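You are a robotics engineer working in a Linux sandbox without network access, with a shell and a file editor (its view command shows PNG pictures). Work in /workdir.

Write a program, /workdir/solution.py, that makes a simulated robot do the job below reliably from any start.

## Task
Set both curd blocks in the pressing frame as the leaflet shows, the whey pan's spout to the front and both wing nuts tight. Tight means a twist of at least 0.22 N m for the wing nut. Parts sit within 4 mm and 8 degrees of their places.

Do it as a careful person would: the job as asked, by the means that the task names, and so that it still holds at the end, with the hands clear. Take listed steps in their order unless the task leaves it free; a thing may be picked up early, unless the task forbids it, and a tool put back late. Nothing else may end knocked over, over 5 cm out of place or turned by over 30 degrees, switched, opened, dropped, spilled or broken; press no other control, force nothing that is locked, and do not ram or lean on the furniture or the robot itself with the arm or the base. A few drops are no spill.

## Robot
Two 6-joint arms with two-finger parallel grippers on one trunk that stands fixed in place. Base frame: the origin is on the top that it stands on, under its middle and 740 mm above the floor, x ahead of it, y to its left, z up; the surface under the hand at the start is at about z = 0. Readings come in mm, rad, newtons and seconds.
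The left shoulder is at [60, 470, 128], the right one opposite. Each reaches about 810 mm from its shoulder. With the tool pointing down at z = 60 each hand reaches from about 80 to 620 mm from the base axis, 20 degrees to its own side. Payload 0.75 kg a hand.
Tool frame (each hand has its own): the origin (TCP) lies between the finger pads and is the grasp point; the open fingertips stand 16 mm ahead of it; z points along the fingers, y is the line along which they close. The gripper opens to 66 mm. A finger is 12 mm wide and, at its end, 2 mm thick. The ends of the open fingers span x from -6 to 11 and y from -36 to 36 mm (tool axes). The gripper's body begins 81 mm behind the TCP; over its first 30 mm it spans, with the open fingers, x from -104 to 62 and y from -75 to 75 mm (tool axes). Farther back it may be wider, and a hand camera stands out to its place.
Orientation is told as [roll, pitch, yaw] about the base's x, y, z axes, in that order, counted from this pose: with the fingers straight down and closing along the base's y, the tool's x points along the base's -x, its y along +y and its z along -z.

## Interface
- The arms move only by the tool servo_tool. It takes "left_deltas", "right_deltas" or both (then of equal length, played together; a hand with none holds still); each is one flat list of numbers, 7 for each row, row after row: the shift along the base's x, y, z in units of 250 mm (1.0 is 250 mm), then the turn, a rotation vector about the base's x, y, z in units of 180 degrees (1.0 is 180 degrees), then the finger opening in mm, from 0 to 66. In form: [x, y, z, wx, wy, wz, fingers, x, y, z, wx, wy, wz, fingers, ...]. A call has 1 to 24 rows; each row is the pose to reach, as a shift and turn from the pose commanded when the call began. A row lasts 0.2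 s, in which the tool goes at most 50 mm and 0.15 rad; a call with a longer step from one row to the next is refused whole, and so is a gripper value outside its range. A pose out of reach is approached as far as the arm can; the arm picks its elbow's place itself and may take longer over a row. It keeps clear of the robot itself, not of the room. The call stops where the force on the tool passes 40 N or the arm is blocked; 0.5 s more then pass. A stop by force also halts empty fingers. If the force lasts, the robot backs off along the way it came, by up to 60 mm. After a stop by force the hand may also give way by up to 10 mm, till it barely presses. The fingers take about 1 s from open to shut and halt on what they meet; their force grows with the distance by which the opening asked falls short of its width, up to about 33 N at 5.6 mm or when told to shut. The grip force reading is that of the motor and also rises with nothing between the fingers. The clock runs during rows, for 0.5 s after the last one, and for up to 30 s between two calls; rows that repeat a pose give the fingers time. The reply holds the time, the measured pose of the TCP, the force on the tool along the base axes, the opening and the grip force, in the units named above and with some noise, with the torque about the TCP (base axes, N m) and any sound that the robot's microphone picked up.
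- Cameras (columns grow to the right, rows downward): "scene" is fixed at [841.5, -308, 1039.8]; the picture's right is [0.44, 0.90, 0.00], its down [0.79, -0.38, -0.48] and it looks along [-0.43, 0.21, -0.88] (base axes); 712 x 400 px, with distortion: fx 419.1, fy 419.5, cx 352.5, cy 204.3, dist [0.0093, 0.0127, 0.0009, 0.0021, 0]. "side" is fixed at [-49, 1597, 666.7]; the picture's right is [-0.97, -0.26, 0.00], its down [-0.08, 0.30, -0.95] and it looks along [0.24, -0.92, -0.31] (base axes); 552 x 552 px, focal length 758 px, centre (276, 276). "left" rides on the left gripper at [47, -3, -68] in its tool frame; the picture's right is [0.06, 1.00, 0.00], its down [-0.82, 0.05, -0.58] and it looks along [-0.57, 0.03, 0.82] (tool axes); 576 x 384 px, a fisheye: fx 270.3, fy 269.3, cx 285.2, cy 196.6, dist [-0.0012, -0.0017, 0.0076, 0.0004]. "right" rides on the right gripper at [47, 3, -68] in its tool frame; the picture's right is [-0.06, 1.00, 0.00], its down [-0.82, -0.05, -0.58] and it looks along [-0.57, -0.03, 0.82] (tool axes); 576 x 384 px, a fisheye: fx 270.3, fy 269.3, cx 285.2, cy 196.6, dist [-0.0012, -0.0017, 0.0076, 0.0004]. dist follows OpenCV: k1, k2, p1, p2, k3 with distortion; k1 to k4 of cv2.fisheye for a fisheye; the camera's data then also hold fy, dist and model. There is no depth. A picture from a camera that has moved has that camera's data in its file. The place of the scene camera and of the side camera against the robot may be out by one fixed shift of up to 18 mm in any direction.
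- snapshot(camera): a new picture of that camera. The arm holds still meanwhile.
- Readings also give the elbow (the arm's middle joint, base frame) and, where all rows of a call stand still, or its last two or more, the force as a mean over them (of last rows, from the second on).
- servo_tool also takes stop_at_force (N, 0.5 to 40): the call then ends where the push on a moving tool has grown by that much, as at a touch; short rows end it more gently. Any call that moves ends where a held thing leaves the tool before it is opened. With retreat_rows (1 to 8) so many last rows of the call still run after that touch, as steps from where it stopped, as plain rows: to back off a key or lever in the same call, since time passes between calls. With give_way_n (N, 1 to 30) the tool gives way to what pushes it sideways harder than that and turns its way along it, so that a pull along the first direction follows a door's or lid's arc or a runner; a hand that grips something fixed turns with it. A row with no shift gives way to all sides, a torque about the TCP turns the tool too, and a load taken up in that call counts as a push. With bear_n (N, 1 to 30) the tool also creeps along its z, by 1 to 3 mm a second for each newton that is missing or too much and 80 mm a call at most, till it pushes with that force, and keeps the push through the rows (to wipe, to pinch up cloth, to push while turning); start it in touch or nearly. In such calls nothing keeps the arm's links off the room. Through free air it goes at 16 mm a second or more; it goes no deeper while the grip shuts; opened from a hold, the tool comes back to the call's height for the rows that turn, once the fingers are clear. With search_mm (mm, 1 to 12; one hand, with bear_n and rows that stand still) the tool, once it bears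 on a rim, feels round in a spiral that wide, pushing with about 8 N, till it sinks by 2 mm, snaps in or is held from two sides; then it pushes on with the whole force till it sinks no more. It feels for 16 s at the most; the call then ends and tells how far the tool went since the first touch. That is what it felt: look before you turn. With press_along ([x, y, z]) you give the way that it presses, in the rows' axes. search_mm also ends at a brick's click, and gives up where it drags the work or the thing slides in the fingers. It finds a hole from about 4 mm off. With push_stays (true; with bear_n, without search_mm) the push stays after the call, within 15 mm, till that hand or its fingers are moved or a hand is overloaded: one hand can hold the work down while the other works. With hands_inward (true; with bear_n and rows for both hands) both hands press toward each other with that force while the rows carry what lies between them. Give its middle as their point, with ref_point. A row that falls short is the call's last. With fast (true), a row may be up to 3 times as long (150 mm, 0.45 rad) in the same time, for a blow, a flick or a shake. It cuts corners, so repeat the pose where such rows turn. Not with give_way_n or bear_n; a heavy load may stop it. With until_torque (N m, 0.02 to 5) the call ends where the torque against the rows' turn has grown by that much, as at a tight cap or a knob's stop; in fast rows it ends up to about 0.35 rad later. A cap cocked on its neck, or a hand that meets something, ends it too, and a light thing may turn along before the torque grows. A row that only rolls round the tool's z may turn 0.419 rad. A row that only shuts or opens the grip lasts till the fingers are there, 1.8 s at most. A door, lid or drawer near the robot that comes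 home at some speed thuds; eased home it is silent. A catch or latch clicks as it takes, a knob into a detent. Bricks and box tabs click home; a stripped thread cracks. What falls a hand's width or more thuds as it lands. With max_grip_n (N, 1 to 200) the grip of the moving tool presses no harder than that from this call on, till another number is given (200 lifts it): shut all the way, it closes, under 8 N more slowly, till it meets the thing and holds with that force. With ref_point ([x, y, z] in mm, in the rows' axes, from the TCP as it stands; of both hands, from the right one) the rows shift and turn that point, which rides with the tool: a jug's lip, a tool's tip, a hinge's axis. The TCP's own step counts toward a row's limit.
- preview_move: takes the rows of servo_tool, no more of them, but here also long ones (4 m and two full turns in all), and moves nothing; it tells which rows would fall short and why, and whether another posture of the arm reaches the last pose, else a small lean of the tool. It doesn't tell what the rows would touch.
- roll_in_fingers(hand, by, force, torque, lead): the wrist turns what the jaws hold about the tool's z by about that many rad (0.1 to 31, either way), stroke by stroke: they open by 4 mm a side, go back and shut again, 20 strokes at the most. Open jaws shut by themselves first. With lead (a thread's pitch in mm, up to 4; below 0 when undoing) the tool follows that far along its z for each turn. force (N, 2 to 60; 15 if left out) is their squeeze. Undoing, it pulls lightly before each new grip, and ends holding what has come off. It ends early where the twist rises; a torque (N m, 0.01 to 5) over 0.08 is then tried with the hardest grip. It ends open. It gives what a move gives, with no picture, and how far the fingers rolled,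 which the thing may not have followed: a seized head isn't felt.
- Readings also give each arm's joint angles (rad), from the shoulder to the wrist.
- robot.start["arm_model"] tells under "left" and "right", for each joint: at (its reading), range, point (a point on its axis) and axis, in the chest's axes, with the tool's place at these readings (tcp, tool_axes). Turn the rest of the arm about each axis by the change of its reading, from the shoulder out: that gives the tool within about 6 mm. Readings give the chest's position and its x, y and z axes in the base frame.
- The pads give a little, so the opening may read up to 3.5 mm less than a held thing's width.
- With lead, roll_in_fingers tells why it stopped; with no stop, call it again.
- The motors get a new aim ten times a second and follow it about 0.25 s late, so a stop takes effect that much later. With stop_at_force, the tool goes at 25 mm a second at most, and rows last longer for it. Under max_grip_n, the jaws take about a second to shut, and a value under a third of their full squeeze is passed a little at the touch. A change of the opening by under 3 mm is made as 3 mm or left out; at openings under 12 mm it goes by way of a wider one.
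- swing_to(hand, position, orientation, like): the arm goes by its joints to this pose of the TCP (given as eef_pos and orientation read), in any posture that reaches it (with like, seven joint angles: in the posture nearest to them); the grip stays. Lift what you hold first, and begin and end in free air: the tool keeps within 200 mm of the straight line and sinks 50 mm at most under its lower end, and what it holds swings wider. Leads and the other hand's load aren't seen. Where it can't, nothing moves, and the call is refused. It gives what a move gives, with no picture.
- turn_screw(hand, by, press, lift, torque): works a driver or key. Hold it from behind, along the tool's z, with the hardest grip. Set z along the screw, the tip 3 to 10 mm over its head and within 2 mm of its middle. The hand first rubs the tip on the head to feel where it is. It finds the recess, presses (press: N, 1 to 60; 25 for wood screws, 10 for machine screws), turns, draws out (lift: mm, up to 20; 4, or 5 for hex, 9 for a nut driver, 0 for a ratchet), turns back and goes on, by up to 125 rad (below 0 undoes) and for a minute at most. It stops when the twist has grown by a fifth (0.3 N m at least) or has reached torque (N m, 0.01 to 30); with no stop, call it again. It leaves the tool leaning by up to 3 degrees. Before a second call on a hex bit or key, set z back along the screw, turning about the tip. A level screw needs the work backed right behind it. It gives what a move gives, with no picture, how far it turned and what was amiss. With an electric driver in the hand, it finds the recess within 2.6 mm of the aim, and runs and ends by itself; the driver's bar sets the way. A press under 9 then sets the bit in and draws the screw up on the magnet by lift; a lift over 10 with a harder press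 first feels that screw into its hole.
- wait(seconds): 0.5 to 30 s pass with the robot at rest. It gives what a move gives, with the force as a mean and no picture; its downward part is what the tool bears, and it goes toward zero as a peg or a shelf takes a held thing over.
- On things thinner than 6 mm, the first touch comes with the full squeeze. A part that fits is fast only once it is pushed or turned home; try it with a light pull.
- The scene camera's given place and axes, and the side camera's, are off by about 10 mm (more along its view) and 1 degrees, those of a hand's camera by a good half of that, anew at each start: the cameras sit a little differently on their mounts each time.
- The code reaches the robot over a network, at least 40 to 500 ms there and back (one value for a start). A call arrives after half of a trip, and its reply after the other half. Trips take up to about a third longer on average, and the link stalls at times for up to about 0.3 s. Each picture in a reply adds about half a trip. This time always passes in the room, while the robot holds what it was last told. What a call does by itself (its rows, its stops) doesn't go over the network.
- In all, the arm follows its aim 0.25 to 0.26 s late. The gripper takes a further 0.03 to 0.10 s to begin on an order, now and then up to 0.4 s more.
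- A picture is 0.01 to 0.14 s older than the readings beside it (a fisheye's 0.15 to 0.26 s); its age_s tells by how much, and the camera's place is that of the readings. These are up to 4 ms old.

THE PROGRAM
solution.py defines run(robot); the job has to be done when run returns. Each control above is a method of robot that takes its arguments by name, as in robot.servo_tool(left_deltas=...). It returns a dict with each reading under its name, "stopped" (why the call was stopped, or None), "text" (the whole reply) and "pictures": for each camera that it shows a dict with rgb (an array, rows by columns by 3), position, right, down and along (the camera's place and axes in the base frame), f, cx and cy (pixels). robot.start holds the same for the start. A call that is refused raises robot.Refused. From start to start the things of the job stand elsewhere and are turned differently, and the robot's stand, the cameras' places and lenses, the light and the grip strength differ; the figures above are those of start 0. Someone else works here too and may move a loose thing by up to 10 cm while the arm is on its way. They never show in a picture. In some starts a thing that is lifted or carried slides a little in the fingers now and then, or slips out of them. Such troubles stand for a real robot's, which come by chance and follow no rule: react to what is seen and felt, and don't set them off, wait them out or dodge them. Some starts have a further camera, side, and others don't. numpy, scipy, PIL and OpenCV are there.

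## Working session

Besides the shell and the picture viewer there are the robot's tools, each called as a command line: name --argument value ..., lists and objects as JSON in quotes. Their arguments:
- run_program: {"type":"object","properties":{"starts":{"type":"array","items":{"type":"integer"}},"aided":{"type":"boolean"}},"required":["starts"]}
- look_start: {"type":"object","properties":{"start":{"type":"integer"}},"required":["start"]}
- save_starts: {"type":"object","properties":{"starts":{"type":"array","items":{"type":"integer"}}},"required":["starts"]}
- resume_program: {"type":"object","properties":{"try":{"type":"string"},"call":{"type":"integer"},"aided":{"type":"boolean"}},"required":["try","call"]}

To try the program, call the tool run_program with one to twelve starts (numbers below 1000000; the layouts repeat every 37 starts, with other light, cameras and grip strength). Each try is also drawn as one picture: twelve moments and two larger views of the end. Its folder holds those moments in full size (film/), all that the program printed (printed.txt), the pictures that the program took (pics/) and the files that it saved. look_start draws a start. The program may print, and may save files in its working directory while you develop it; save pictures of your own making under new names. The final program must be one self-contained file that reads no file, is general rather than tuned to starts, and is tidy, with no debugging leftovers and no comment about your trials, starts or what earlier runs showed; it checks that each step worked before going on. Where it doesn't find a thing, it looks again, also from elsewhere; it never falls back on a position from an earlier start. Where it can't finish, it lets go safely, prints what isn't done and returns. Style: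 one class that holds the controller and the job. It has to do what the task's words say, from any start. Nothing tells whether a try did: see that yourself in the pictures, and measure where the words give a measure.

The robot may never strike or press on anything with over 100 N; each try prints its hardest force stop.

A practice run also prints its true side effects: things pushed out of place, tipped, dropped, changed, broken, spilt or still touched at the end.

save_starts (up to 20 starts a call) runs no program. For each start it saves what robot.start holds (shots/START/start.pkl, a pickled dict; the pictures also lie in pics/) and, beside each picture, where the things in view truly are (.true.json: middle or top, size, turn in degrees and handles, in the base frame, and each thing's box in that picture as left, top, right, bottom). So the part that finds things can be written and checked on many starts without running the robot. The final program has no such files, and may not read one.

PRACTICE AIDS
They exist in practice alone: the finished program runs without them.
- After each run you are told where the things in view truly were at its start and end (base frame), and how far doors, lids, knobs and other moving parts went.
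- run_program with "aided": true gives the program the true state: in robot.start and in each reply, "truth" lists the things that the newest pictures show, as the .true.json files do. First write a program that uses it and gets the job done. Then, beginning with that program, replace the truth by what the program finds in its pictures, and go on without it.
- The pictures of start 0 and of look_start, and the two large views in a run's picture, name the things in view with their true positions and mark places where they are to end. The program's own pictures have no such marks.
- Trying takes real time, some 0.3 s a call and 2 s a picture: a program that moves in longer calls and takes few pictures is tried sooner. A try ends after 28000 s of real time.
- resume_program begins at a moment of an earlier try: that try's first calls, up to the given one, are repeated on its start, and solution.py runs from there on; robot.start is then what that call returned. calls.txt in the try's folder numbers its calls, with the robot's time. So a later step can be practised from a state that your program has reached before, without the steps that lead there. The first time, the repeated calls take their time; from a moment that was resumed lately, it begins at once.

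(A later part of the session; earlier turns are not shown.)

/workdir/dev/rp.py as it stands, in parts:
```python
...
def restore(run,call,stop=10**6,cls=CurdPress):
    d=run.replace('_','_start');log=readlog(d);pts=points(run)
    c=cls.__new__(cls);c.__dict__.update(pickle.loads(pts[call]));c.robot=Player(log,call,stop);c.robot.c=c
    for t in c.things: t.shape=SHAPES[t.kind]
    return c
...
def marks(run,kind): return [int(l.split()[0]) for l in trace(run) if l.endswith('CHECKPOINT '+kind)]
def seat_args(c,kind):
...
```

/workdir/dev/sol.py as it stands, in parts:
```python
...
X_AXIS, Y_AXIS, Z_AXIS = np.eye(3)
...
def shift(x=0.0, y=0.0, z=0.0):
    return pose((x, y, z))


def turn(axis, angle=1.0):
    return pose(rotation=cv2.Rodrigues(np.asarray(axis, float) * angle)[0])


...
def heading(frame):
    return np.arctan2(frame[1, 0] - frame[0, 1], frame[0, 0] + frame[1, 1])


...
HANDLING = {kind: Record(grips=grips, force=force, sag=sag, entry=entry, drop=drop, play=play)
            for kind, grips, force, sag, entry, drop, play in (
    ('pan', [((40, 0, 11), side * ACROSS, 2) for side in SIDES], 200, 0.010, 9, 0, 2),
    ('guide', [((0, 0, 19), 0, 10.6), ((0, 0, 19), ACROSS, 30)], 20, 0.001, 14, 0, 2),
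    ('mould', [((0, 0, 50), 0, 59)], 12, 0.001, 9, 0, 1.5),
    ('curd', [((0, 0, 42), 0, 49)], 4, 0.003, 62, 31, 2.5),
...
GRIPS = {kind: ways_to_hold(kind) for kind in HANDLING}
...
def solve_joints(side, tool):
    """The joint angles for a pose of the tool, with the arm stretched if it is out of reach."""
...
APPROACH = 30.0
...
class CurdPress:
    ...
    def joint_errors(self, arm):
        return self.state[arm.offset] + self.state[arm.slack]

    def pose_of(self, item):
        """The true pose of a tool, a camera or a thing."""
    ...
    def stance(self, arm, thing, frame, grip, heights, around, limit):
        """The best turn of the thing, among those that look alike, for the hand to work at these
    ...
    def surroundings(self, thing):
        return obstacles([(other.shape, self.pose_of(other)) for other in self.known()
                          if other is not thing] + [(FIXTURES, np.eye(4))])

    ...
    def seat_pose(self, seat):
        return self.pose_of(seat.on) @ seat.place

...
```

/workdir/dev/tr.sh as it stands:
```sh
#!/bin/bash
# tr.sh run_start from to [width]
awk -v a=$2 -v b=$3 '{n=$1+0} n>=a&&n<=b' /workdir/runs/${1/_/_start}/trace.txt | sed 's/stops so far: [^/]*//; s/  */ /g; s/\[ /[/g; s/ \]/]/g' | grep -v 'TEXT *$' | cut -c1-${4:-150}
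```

```bash
cd /workdir/dev; export OPENBLAS_NUM_THREADS=1; cat > t50.py <<'E'
from rp import *
import time
for run,kind in (('030_32','nut'),('030_34','nut'),('030_36','pan'),('030_27','nut'),('030_35','nut')):
    m=marks(run,kind)[-1];c=restore(run,m)
    on,place=seat_args(c,kind);h=HANDLING[kind]
    seat=Record(on=on,place=place,entry=h.entry,drop=h.drop,play=h.play,tilt=0 if kind=='nut' else 1)
    loose=[t for t in c.things if t.kind==kind and not any(t is d for d in c.installed)]
    t=loose[0];print(run,kind,c.pose_of(t)[:3,3].round(1),np.degrees(heading(c.pose_of(t))).round(),'seat',c.seat_pose(seat)[:3,3].round(1))
    for a in c.arms: print('  err',a.side,np.degrees(c.joint_errors(a)).round(1))
    target=c.seat_pose(seat);around=c.surroundings(t)
    for g in GRIPS[kind]:
        if g.tilt>seat.tilt: continue
        row=[]
        for a in c.arms:
            s=c.stance(a,t,c.pose_of(t),g,(0,15,APPROACH),around,9);e=c.stance(a,t,target,g,(seat.drop,seat.entry+15),around,9)
            row.append('%s %.1f/%.1f'%(a.side[0],s[0],e[0]))
        print('  tilt %.0f cost %.2f'%(np.degrees(g.tilt),g.cost),row)
    if kind=='nut':
        for a in c.arms:
            for g in GRIPS[kind][:2]:
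                for ang in (0,np.pi):
                    tool=shift(z=18)@target@turn(Z_AXIS,ang)@g.tool
                    print('   ',a.side,(solve_joints(a.side,tool)-c.joint_errors(a)).round(2))
E
python t50.py
```

```text
030_32 nut [ 294.2 -169.5   -0.1] 37.0 seat [369.4  63.4 164. ]
  err left [-0.4  0.  -0.3 -0.7 -0.9  1.7]
  err right [ 0.1  0.1 -0.4 -2.2  2.1 -4.4]
  tilt 0 cost 0.00 ['l 9.0/0.5', 'r 9.0/9.0']
  tilt 0 cost 0.10 ['l 9.0/0.5', 'r 9.0/9.0']
    left [-0.91  0.58  0.81  0.01  1.77 -2.11]
    left [-0.92  0.6   0.77  0.01  1.79  1.02]
    left [-0.91  0.57  0.82  0.01  1.77 -2.9 ]
    left [-0.92  0.61  0.75  0.01  1.8   0.24]
    right [ 1.04  0.96  0.2   0.04  1.95 -0.05]
    right [1.04 0.95 0.2  0.04 1.95 3.09]
    right [ 1.05  0.96  0.2   0.04  1.95 -0.83]
    right [1.04 0.95 0.2  0.04 1.95 2.31]
030_34 nut [ 351.7 -295.5   -0.1] 2.0 seat [374.1  18.9 164. ]
  err left [ 0.9  0.2 -0.6 -1.1  0.7  0.1]
  err right [ 1.7  0.3 -0.3 -3.2 -2.7 -3.9]
  tilt 0 cost 0.00 ['l 9.0/9.0', 'r 1.4/9.0']
  tilt 0 cost 0.10 ['l 9.0/9.0', 'r 0.1/9.0']
    left [-0.97  0.91  0.21  0.02  2.02 -2.15]
    left [-0.98  0.91  0.21  0.02  2.02  0.98]
    left [-0.98  0.91  0.21  0.02  2.02 -2.94]
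    left [-0.98  0.91  0.21  0.02  2.02  0.2 ]
    right [ 0.97  0.93  0.2   0.06  2.05 -0.12]
    right [0.97 0.93 0.2  0.06 2.06 3.02]
    right [ 0.98  0.93  0.2   0.06  2.06 -0.9 ]
    right [0.97 0.93 0.2  0.06 2.06 2.23]
030_36 pan [197.7 130.8  -0. ] -4.0 seat [377.  -87.4  20. ]
  err left [-0.7  0.4 -0.7  3.1 -0.8  0.8]
  err right [ 0.3  0.1 -0.1  0.7 -2.8  3.4]
  tilt 0 cost 0.00 ['l 0.0/9.0', 'r 9.0/9.0']
  tilt 0 cost 0.10 ['l 0.3/9.0', 'r 9.0/9.0']
  tilt 8 cost 0.11 ['l 0.1/9.0', 'r 9.0/9.0']
  tilt 8 cost 0.11 ['l 0.0/9.0', 'r 9.0/9.0']
  tilt 8 cost 0.21 ['l 0.3/9.0', 'r 9.0/9.0']
  tilt 8 cost 0.21 ['l 0.3/9.0', 'r 9.0/9.0']
  tilt 16 cost 0.26 ['l 0.1/9.0', 'r 9.0/9.0']
  tilt 16 cost 0.26 ['l 0.0/9.0', 'r 0.6/9.0']
  tilt 16 cost 0.36 ['l 0.3/9.0', 'r 0.4/9.0']
  tilt 16 cost 0.36 ['l 0.3/9.0', 'r 9.0/9.0']
  tilt 24 cost 0.46 ['l 0.3/9.0', 'r 9.0/9.0']
  tilt 24 cost 0.46 ['l 0.0/9.0', 'r 0.3/9.0']
  tilt 24 cost 0.56 ['l 0.3/9.0', 'r 0.0/9.0']
  tilt 24 cost 0.56 ['l 0.5/9.0', 'r 9.0/9.0']
  tilt 32 cost 0.71 ['l 0.6/9.0', 'r 9.0/9.0']
  tilt 32 cost 0.71 ['l 1.3/9.0', 'r 1.6/9.0']
  tilt 32 cost 0.81 ['l 0.4/9.0', 'r 0.1/9.0']
  tilt 32 cost 0.81 ['l 0.7/9.0', 'r 9.0/9.0']
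  tilt 40 cost 1.00 ['l 0.8/9.0', 'r 9.0/9.0']
  tilt 40 cost 1.00 ['l 9.0/9.0', 'r 9.0/9.0']
  tilt 40 cost 1.10 ['l 0.4/9.0', 'r 0.5/9.0']
  tilt 40 cost 1.10 ['l 9.0/9.0', 'r 9.0/9.0']
  tilt 48 cost 1.34 ['l 9.0/9.0', 'r 9.0/9.0']
  tilt 48 cost 1.34 ['l 9.0/9.0', 'r 9.0/9.0']
  tilt 48 cost 1.44 ['l 0.4/9.0', 'r 9.0/9.0']
  tilt 48 cost 1.44 ['l 9.0/9.0', 'r 9.0/9.0']
030_27 nut [ 239.4 -195.2   -0.1] 32.0 seat [369.   69.2 164. ]
  err left [ 1.9 -0.  -0.1 -3.5  2.4  3.9]
  err right [-0.4 -0.4 -0.1  1.5 -0.3  1. ]
  tilt 0 cost 0.00 ['l 9.0/0.4', 'r 0.0/9.0']
  tilt 0 cost 0.10 ['l 9.0/0.4', 'r 0.1/9.0']
    left [-0.94  0.55  0.85  0.06  1.69 -2.16]
    left [-0.95  0.57  0.82  0.06  1.71  0.97]
    left [-0.94  0.55  0.87  0.06  1.69 -2.95]
    left [-0.95  0.58  0.8   0.06  1.71  0.19]
    right [ 1.06  0.97  0.2  -0.03  1.99 -0.15]
    right [ 1.06  0.96  0.2  -0.03  1.99  2.99]
    right [ 1.06  0.97  0.2  -0.03  1.99 -0.93]
    right [ 1.05  0.97  0.2  -0.03  1.99  2.2 ]
030_35 nut [ 234.2 -387.9   -0.1] 24.0 seat [368.2  64.2 163.7]
  err left [-1.1  0.8 -0.8  1.4 -0.2  0.7]
  err right [ 0.7  0.5 -0.5 -3.4  2.   3. ]
  tilt 0 cost 0.00 ['l 9.0/0.4', 'r 0.1/9.0']
  tilt 0 cost 0.10 ['l 9.0/0.4', 'r 0.1/9.0']
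    left [-0.9   0.56  0.83 -0.02  1.76 -2.1 ]
    left [-0.91  0.58  0.8  -0.02  1.77  1.03]
    left [-0.9   0.55  0.85 -0.02  1.75 -2.89]
    left [-0.9   0.59  0.78 -0.02  1.78  0.25]
    right [ 1.04  0.95  0.21  0.06  1.95 -0.17]
    right [1.03 0.95 0.21 0.06 1.95 2.97]
    right [ 1.04  0.95  0.21  0.06  1.95 -0.96]
    right [1.03 0.95 0.21 0.06 1.95 2.18]
```

```bash
cd /workdir/dev; ./tr.sh 030_24 150 256 190 | grep -v glide | tail -n 75
```

```text
 150 look r curd sup 0.93 rel [0.1 0.3 67.2] lean 0.1 yaw 44.8 inhand [1.2 0.1 -0.1] [0. 1. 0.1] | fr97 pa96 ba95 gu92 mo71 mo94 cu93
 152 look r curd sup 0.98 rel [-0.1 0.8 58.1] lean 0.2 yaw 44.9 inhand [1.3 0.1 -0.2] [0. 1.1 0.1] | fr100 pa93 ba100 gu94 mo80 mo97 cu98
 156 fingers 64 -> 63.6 F [0. -0.9 0.7]
 158 shows curd True
158 CHECKPOINT curd
158 TAKE curd right tilt 0 cost 1.1 lean 0 to 0 [401.3 -220.3 -0.]
 160 look r curd sup 0.96 rel [31.9 -122.5 -28.1] lean 0.1 yaw -14.2 | fr96 pa85 ba100 gu83 mo70 mo69 cu96 sp100 sp100 nu71
 162 look r curd sup 0.94 rel [31.8 -122.3 -28.] lean 0.2 yaw -14.2 | fr95 pa68 gu47 mo74 cu94 sp100 nu91
 164 fingers 0 -> 41.8 F [2.6 0.6 6.5]
 166 look r curd sup 0.98 rel [32.5 -121.2 2.1] lean 0.1 yaw -14.2 inhand [-0.6 -0. -0.] [-0.1 -0.2 -0.1] | fr97 pa68 ba100 gu47 mo87 cu98 sp100 nu95
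166 PUT [-25. 18.3 -3.7 5.5]
 169 look r curd sup 0.96 rel [-0.7 1.4 180.8] lean 0.5 yaw 45.0 inhand [-0.6 0. 0.2] [-0.1 -0.5 -0.1] | fr99 pa94 ba100 gu79 mo73 mo92 cu96 fo100 sp100 pa100
 171 look r curd sup 1.00 rel [-0.4 0.8 76.9] lean 0.1 yaw 45.5 inhand [-0.4 0.2 0.1] [-0.2 -0.4 -0.2] | fr100 pa91 ba100 gu63 mo75 mo62 cu100 fo100
 173 look r curd sup 0.97 rel [1.2 1.2 68.] lean 0.3 yaw 44.8 inhand [-0.2 0.3 -0.] [-0.2 -0.3 -0.2] | fr100 pa90 ba100 gu65 mo69 mo70 cu97 fo100
 175 look r curd sup 0.95 rel [1.3 0.9 66.5] lean 0.1 yaw 44.9 inhand [-0. 0.4 -0.2] [-0.2 -0.3 -0.2] | fr98 pa88 ba100 gu65 mo88 mo57 cu95 fo100
 177 look r curd sup 0.96 rel [0.5 0.2 68.4] lean 0.5 yaw 44.9 inhand [0.1 0.4 -0.3] [-0.2 -0.2 -0.2] | fr99 pa89 ba100 gu72 mo75 mo69 cu96 fo100
 179 look r curd sup 0.96 rel [0.2 0. 66.2] lean 0.1 yaw 45.1 inhand [0.2 0.5 -0.3] [-0.2 -0.1 -0.2] | fr100 pa89 ba100 gu68 mo85 mo68 cu96 fo100
 181 look r curd sup 0.99 rel [-0.3 0.8 56.3] lean 0.1 yaw 45.1 inhand [0.3 0.5 -0.4] [-0.2 -0.1 -0.2] | fr99 pa86 ba100 gu61 mo88 mo59 cu99 fo94
 183 fingers 64 -> 64.0 F [1.2 2.5 2.6]
 185 shows curd True
185 CHECKPOINT follower
185 TAKE follower right tilt 16 cost 0.7 lean 0 to 0 [172.2 16.1 0.]
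 187 look r follower sup 0.85 rel [-199.8 14.6 -74.4] lean 0.1 yaw 75.9 | fr44 pa65 gu92 fo85 pa88 pa86
 189 look r follower sup 0.91 rel [-199.5 13.5 -74.4] lean 0.1 yaw 75.8 | fr45 pa60 fo91
 191 fingers 0 -> 18.5 F [-0.5 1.6 7.1]
192 TEXT stopped in row 9 (right hand): the held thing left the tool; the commanded pose is now the measured one
192 LOST follower [173.5 14.9 32.1]
 193 fingers 66.0 -> 65.9 F [0.6 1.1 0.4]
 196 look r follower sup 0.87 rel [-198.3 16.6 -74.4] lean 0.1 yaw 1.0 | fr36 pa65 gu82 fo87 pa87 pa90
196 TAKE follower right tilt 8 cost 0.9 lean 0 to 0 [195.9 -379.8 0.]
 198 look r follower sup 0.93 rel [-169.1 -379.5 -74.3] lean 0.1 yaw 0.9 | fo93 sp97 sp100 nu100
 200 look r follower sup 0.86 rel [-169.2 -378.6 -74.2] lean 0.1 yaw 0.9 | fo86 sp94
 204 fingers 0 -> 18.5 F [0.2 -1.2 0.6]
 206 look r follower sup 1.00 rel [-168.9 -379. -44.8] lean 2.5 yaw 0.3 inhand [0.2 0.1 -0.3] [-0.1 2.3 0.1] | fo100 sp96
206 PUT [-25.4 16.7 -4. 6.4]
 209 look r follower sup 0.98 rel [-0.9 1.6 78.1] lean 2.6 yaw 60.1 inhand [0.2 0.1 -0.2] [-0.1 2.6 0.1] | fr98 pa96 ba97 gu86 mo96 fo98 pa100
 211 look r follower sup 0.99 rel [1. 1.4 33.2] lean 0.1 yaw 60.1 inhand [0.2 0.1 -0.1] [-0.2 2.3 0.1] | fr100 pa99 ba100 gu93 mo88 mo94 fo99 pa96
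 213 look r follower sup 0.88 rel [-0.2 0.5 23.5] lean 0.1 yaw 59.9 inhand [0.1 0.1 -0.1] [-0.1 2.3 0.1] | fr98 pa99 ba93 gu95 mo82 mo96 fo88 pa96
 215 look r follower sup 0.89 rel [0.4 -0.4 22.1] lean 0.0 yaw 60.0 inhand [0.1 0.1 -0.1] [-0.1 2.2 0.1] | fr97 pa100 ba93 gu96 mo91 mo96 fo89 pa96
 217 look r follower sup 0.80 rel [0.3 0.4 12.] lean 0.2 yaw 60.1 inhand [0. 0.1 -0.] [-0.1 2.2 0.1] | fr99 pa100 ba98 gu92 mo91 mo94 fo80 pa79
 219 fingers 34 -> 34.4 F [0.1 0.8 2.]
 221 look r follower sup 0.87 rel [-1.6 1.6 5.3] lean 9.5 yaw 59.9 | fr100 pa100 ba98 gu96 mo98 mo97 fo100 fo87 pa97
 223 look r follower sup 0.60 rel [-1. 1.5 0.1] lean 0.3 yaw 0.0 | fr99 pa100 ba98 gu89 mo96 mo89 fo60 pa100
223 CHECKPOINT follower
223 TAKE follower right tilt 0 cost 0.6 lean 0 to 0 [173.9 17.6 0.]
 225 look r follower sup 1.00 rel [-198.3 113.4 -74.2] lean 0.1 yaw 76.0 | fr23 pa72 gu70 mo39 fo100
 227 look r follower sup 0.99 rel [-198.2 112.4 -74.2] lean 0.1 yaw 76.0 | fr30 pa55 fo99
 229 fingers 0 -> 18.5 F [-1.9 -1.4 4.8]
 231 look r follower sup 1.00 rel [-198.6 112.1 -43.4] lean 1.1 yaw 75.8 inhand [1.1 0.1 1.6] [-0.1 1. -0.1] | fr46 pa50 fo100
231 PUT [-21.3 16.1 -4.1 7.4]
 233 look r follower sup 0.98 rel [1. 2.1 79.9] lean 1.0 yaw 45.3 inhand [1.1 0.1 1.7] [-0.2 1.4 -0.1] | fr100 pa97 ba100 gu71 mo83 mo76 fo98 sp100 pa100
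 235 look r follower sup 0.94 rel [0.3 1. 31.4] lean 0.6 yaw 45.1 inhand [1.1 0.1 1.6] [-0.2 1.6 -0.1] | fr100 pa89 ba100 gu69 mo47 fo94
 237 look r follower sup 0.90 rel [-0.7 0.2 20.7] lean 0.3 yaw 45.2 inhand [1.1 0.2 1.6] [-0.3 1.8 -0.1] | fr100 pa92 ba92 gu63 mo40 fo90
 239 look r follower sup 0.72 rel [0.6 0.3 9.4] lean 0.1 yaw 45.0 inhand [1.1 0.2 1.7] [-0.3 1.8 -0.1] | fr100 pa83 ba93 gu58 mo44 fo72
 241 fingers 34 -> 33.7 F [1.2 0.9 2.]
 243 look r follower sup 0.89 rel [-2.8 0.9 8.] lean 7.5 yaw 45.0 | fr100 pa92 ba100 gu68 mo91 fo89
 245 look r follower sup 0.88 rel [-1.4 1.7 7.3] lean 8.9 yaw 45.0 | fr100 pa97 ba100 gu73 mo87 fo88 sp100 pa100
245 not seated follower
245 TAKE follower right tilt 8 cost 1.0 lean 9 to 0 [368.7 -96.7 81.6]
 247 look r follower sup 0.88 rel [-1.3 0.8 7.4] lean 8.7 yaw 75.0 | fr97 pa95 ba98 gu64 mo81 mo75 fo88 fo54
 249 look r follower sup 0.91 rel [-1.2 0.6 7.3] lean 8.2 yaw 75.0 | fr98 pa96 ba90 gu67 mo87 mo72 fo91 fo86
 251 fingers 0 -> 18.5 F [-2.3 -3.1 0.6]
 253 look r follower sup 0.92 rel [-1.1 0.8 28.5] lean 5.6 yaw 75.1 inhand [1. 0.5 -7.2] [-0.9 -2.4 0.1] | fr98 pa93 ba89 gu57 mo74 mo42 fo92 fo85
 255 fingers 34 -> 33.7 F [-3.1 -4.8 0.4]
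```

```bash
cd /workdir/dev; cat look.py | head -30; python look.py 030_24 239 243 249 253 257 259 260 271 283 cols=3
```

```text
# python look.py run n1 n2 ... [s=scale] [crop=x0,y0,x1,y1] : draws the fits of these looks
from viz import *
import sys,glob
opt=dict(a.split('=') for a in sys.argv[2:] if '=' in a);sc=float(opt.get('s',1));ims=[]
for a in [a for a in sys.argv[1:] if '=' not in a]:
    if '_' in a:
        run='/workdir/runs/'+a.replace('_','_start');log=pickle.load(open(run+'/log.pkl','rb'));notes,pts=pickle.load(open(run+'/notes.pkl','rb'));first=max(pts)-(len(log)-1);continue
    n=int(a)
    while log[n-first][0]!='snapshot': n-=1
    name,kw,rep=log[n-first];im=unpack(rep)['pictures'][kw['camera']]['rgb']
    if sc!=1: im=cv2.resize(im,None,fx=sc,fy=sc,interpolation=cv2.INTER_CUBIC)
    if n in notes and 'raw' not in opt:
        for kind,sup,px,found,nor,score in notes[n]['out']:
            for u,w,d in zip(px,score,((px-found)*nor).sum(1)): cv2.circle(im,tuple(int(x) for x in((u+.5)*sc-.5)*8),6,(255,0,0) if w<.25 else (0,255,0) if abs(d)<1 else (255,0,255),-1,cv2.LINE_AA,3)
    im=np.ascontiguousarray(im[::-1,::-1])
    if 'crop' in opt: x0,y0,x1,y1=(int(int(v)*sc) for v in opt['crop'].split(','));im=np.ascontiguousarray(im[y0:y1,x0:x1])
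    cv2.putText(im,str(n),(5,18),0,.6,(255,255,0),2);ims.append(im)
save('look',tile(ims,int(opt.get('cols',2 if len(ims)>1 else 1))))
```

View /workdir/tmp/look.png

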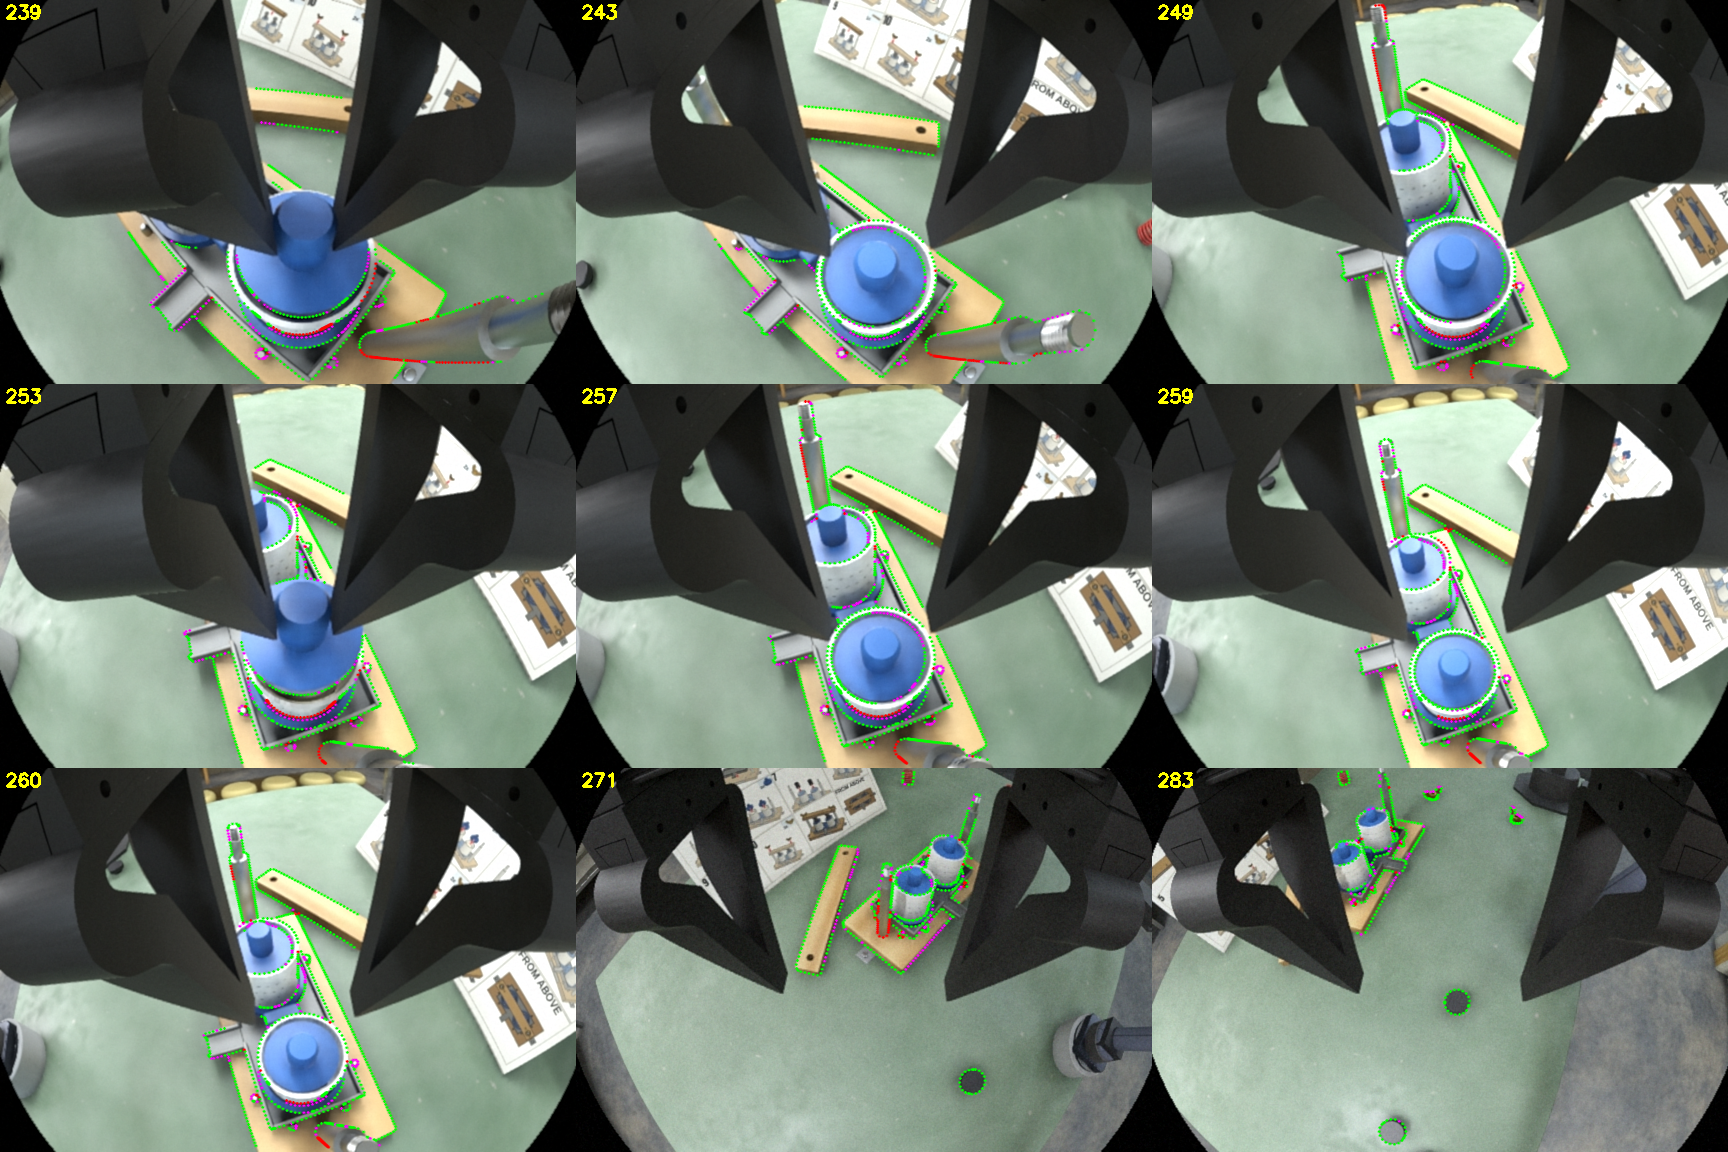

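```bash
cd /workdir/dev; python look.py 030_24 221 223 243 245 s=4 crop=200,190,400,370 cols=2; cp ../tmp/look.png ../tmp/look_a.png;  python look.py 030_24 221 223 243 245 s=4 crop=200,190,400,370 cols=2 raw=1; grep -h "look . follower" ../runs/030_start*/trace.txt | grep -v inhand | awk '{ if ($0 ~ /rel \[ *-?[0-9]\.[0-9]* +-?[0-9]\.[0-9]* +-?[0-9]+\.[0-9]*\]/) print }' | cut -c1-80 | head -60
```

```text
   221 look r follower sup 0.87 rel [-1.6  1.6  5.3] lean 9.5 yaw 59.9 | fr100 p
   223 look r follower sup 0.60 rel [-1.   1.5  0.1] lean 0.3 yaw 0.0 | fr99 pa1
   245 look r follower sup 0.88 rel [-1.4  1.7  7.3] lean 8.9 yaw 45.0 | fr100 p
   247 look r follower sup 0.88 rel [-1.3  0.8  7.4] lean 8.7 yaw 75.0 | fr97 pa
   249 look r follower sup 0.91 rel [-1.2  0.6  7.3] lean 8.2 yaw 75.0 | fr98 pa
   257 look r follower sup 0.77 rel [-1.7 -0.   7.1] lean 0.1 yaw 1.0 | fr99 pa9
   259 look r follower sup 0.98 rel [-0.9 -2.2 13.1] lean 2.1 yaw 75.0 | fr97 pa
   260 look r follower sup 0.00 rel [ -0.9  -1.6 -74.5] lean 0.1 yaw 1.0 | fr97 
   262 look r follower sup 0.00 rel [ -1.   -1.6 -74.5] lean 0.1 yaw 1.0 | fr82 
   264 look r follower sup 0.00 rel [ -1.   -1.6 -74.5] lean 0.1 yaw 1.0 | fr84 
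   266 look r follower sup 0.00 rel [ -1.   -1.6 -74.5] lean 0.1 yaw 1.0 | fr96 
   268 look r follower sup 0.00 rel [ -1.1  -1.7 -74.5] lean 0.1 yaw 1.0 | fr84 
   271 look l follower sup 0.00 rel [ -1.1  -1.7 -74.5] lean 0.1 yaw 1.0 | fr75 
   274 look r follower sup 0.00 rel [ -1.1  -1.7 -74.5] lean 0.1 yaw 1.0 | fr90 
   277 look l follower sup 0.00 rel [ -1.1  -1.7 -74.6] lean 0.1 yaw 1.0 | fr100
   280 look r follower sup 0.00 rel [ -1.1  -1.7 -74.6] lean 0.1 yaw 1.0 | fr100
   283 look l follower sup 0.00 rel [ -1.   -1.7 -74.6] lean 0.1 yaw 1.0 | fr76 
   286 look r follower sup 0.00 rel [ -1.   -1.7 -74.6] lean 0.1 yaw 1.0 | fr96 
   289 look l follower sup 0.00 rel [ -1.   -1.7 -74.6] lean 0.1 yaw 1.0 | fr100
   292 look r follower sup 0.00 rel [ -1.   -1.8 -74.6] lean 0.1 yaw 1.0 | fr92 
   295 look r follower sup 0.00 rel [ -1.   -1.8 -74.6] lean 0.1 yaw 1.0 | fr80 
   298 look l follower sup 0.00 rel [ -1.   -1.8 -74.6] lean 0.1 yaw 1.0 | fr86 
   300 look l follower sup 0.00 rel [ -1.   -1.8 -74.6] lean 0.1 yaw 1.0 | fr100
   303 look r follower sup 0.00 rel [ -1.   -1.9 -74.6] lean 0.1 yaw 1.0 | fr75 
   306 look l follower sup 0.00 rel [ -0.9  -1.9 -74.6] lean 0.1 yaw 1.0 | fr93 
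   309 look l follower sup 0.00 rel [ -0.9  -1.9 -74.6] lean 0.1 yaw 1.0 | fr100
   311 look l follower sup 0.00 rel [ -0.9  -1.9 -74.6] lean 0.1 yaw 1.0 | fr87 
   313 look l follower sup 0.00 rel [ -0.9  -1.9 -74.6] lean 0.1 yaw 1.0 | ba100
   245 look r follower sup 0.70 rel [ 0.3 -0.7  0.1] lean 0.3 yaw 0.0 | fr99 pa9
   244 look r follower sup 0.85 rel [-0.6  0.3  0.1] lean 0.4 yaw -0.0 | fr100 p
   205 look r follower sup 0.87 rel [-0.5  0.1  0.1] lean 0.3 yaw -0.0 | fr99 pa
   227 look r follower sup 0.85 rel [0.3 0.7 0.1] lean 0.0 yaw 0.0 | fr99 pa88 b
   208 look r follower sup 0.66 rel [1.5 2.  0.1] lean 0.2 yaw 0.0 | fr70 pa98 b
   230 look r follower sup 0.56 rel [-0.3  0.5  0.1] lean 0.3 yaw -0.0 | fr93 pa
   247 look l follower sup 0.69 rel [ 1.8 -2.2  0.1] lean 0.2 yaw 0.0 | fr100 pa
   267 look l follower sup 0.71 rel [ 0.6 -0.1  0.1] lean 0.4 yaw -0.0 | fr100 p
   211 look r follower sup 0.71 rel [0.7 1.5 0.1] lean 0.9 yaw 0.0 | fr99 pa97 b
   235 look r follower sup 0.83 rel [-0.4 -0.6 10.4] lean 8.5 yaw 60.0 | fr99 pa
   237 look r follower sup 0.96 rel [-0.4 -0.7 13.3] lean 9.1 yaw 60.0 | fr100 p
   241 look r follower sup 0.94 rel [-0.5 -1.8 12.8] lean 7.0 yaw 75.0 | fr99 pa
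   248 look r follower sup 0.82 rel [ 3.1 -0.4  0.1] lean 0.2 yaw -0.0 | fr100 p
   230 look l follower sup 0.81 rel [-0.   0.5  0.1] lean 0.3 yaw -0.0 | fr99 pa
   262 look r follower sup 0.86 rel [-0.9  0.3  5.8] lean 3.7 yaw 74.9 | fr97 pa
   264 look r follower sup 0.77 rel [-0.7  2.3  9.1] lean 5.8 yaw 74.9 | fr99 pa
   268 look l follower sup 0.44 rel [-3.5  5.  11.2] lean 11.0 yaw -60.1 | fr99 
   269 look l follower sup 0.74 rel [-1.   0.6  0.3] lean 0.1 yaw -0.0 | fr98 pa
   223 look r follower sup 0.70 rel [-0.8 -0.4  0.1] lean 0.2 yaw -0.0 | fr100 p
   244 look r follower sup 0.74 rel [0.7 0.3 0.1] lean 0.3 yaw -0.0 | fr99 pa94 
   324 look r follower sup 0.75 rel [ 0.9 -0.1  0.1] lean 0.4 yaw 0.0 | fr100 pa
   347 look r follower sup 0.90 rel [0.3 0.2 0.2] lean 0.2 yaw -0.0 | fr100 pa92
   208 look l follower sup 0.64 rel [0.6 0.2 0.1] lean 0.1 yaw 0.0 | fr98 pa91 b
   232 look r follower sup 0.77 rel [-0.3 -0.8  0.1] lean 0.2 yaw -0.0 | fr99 pa
```

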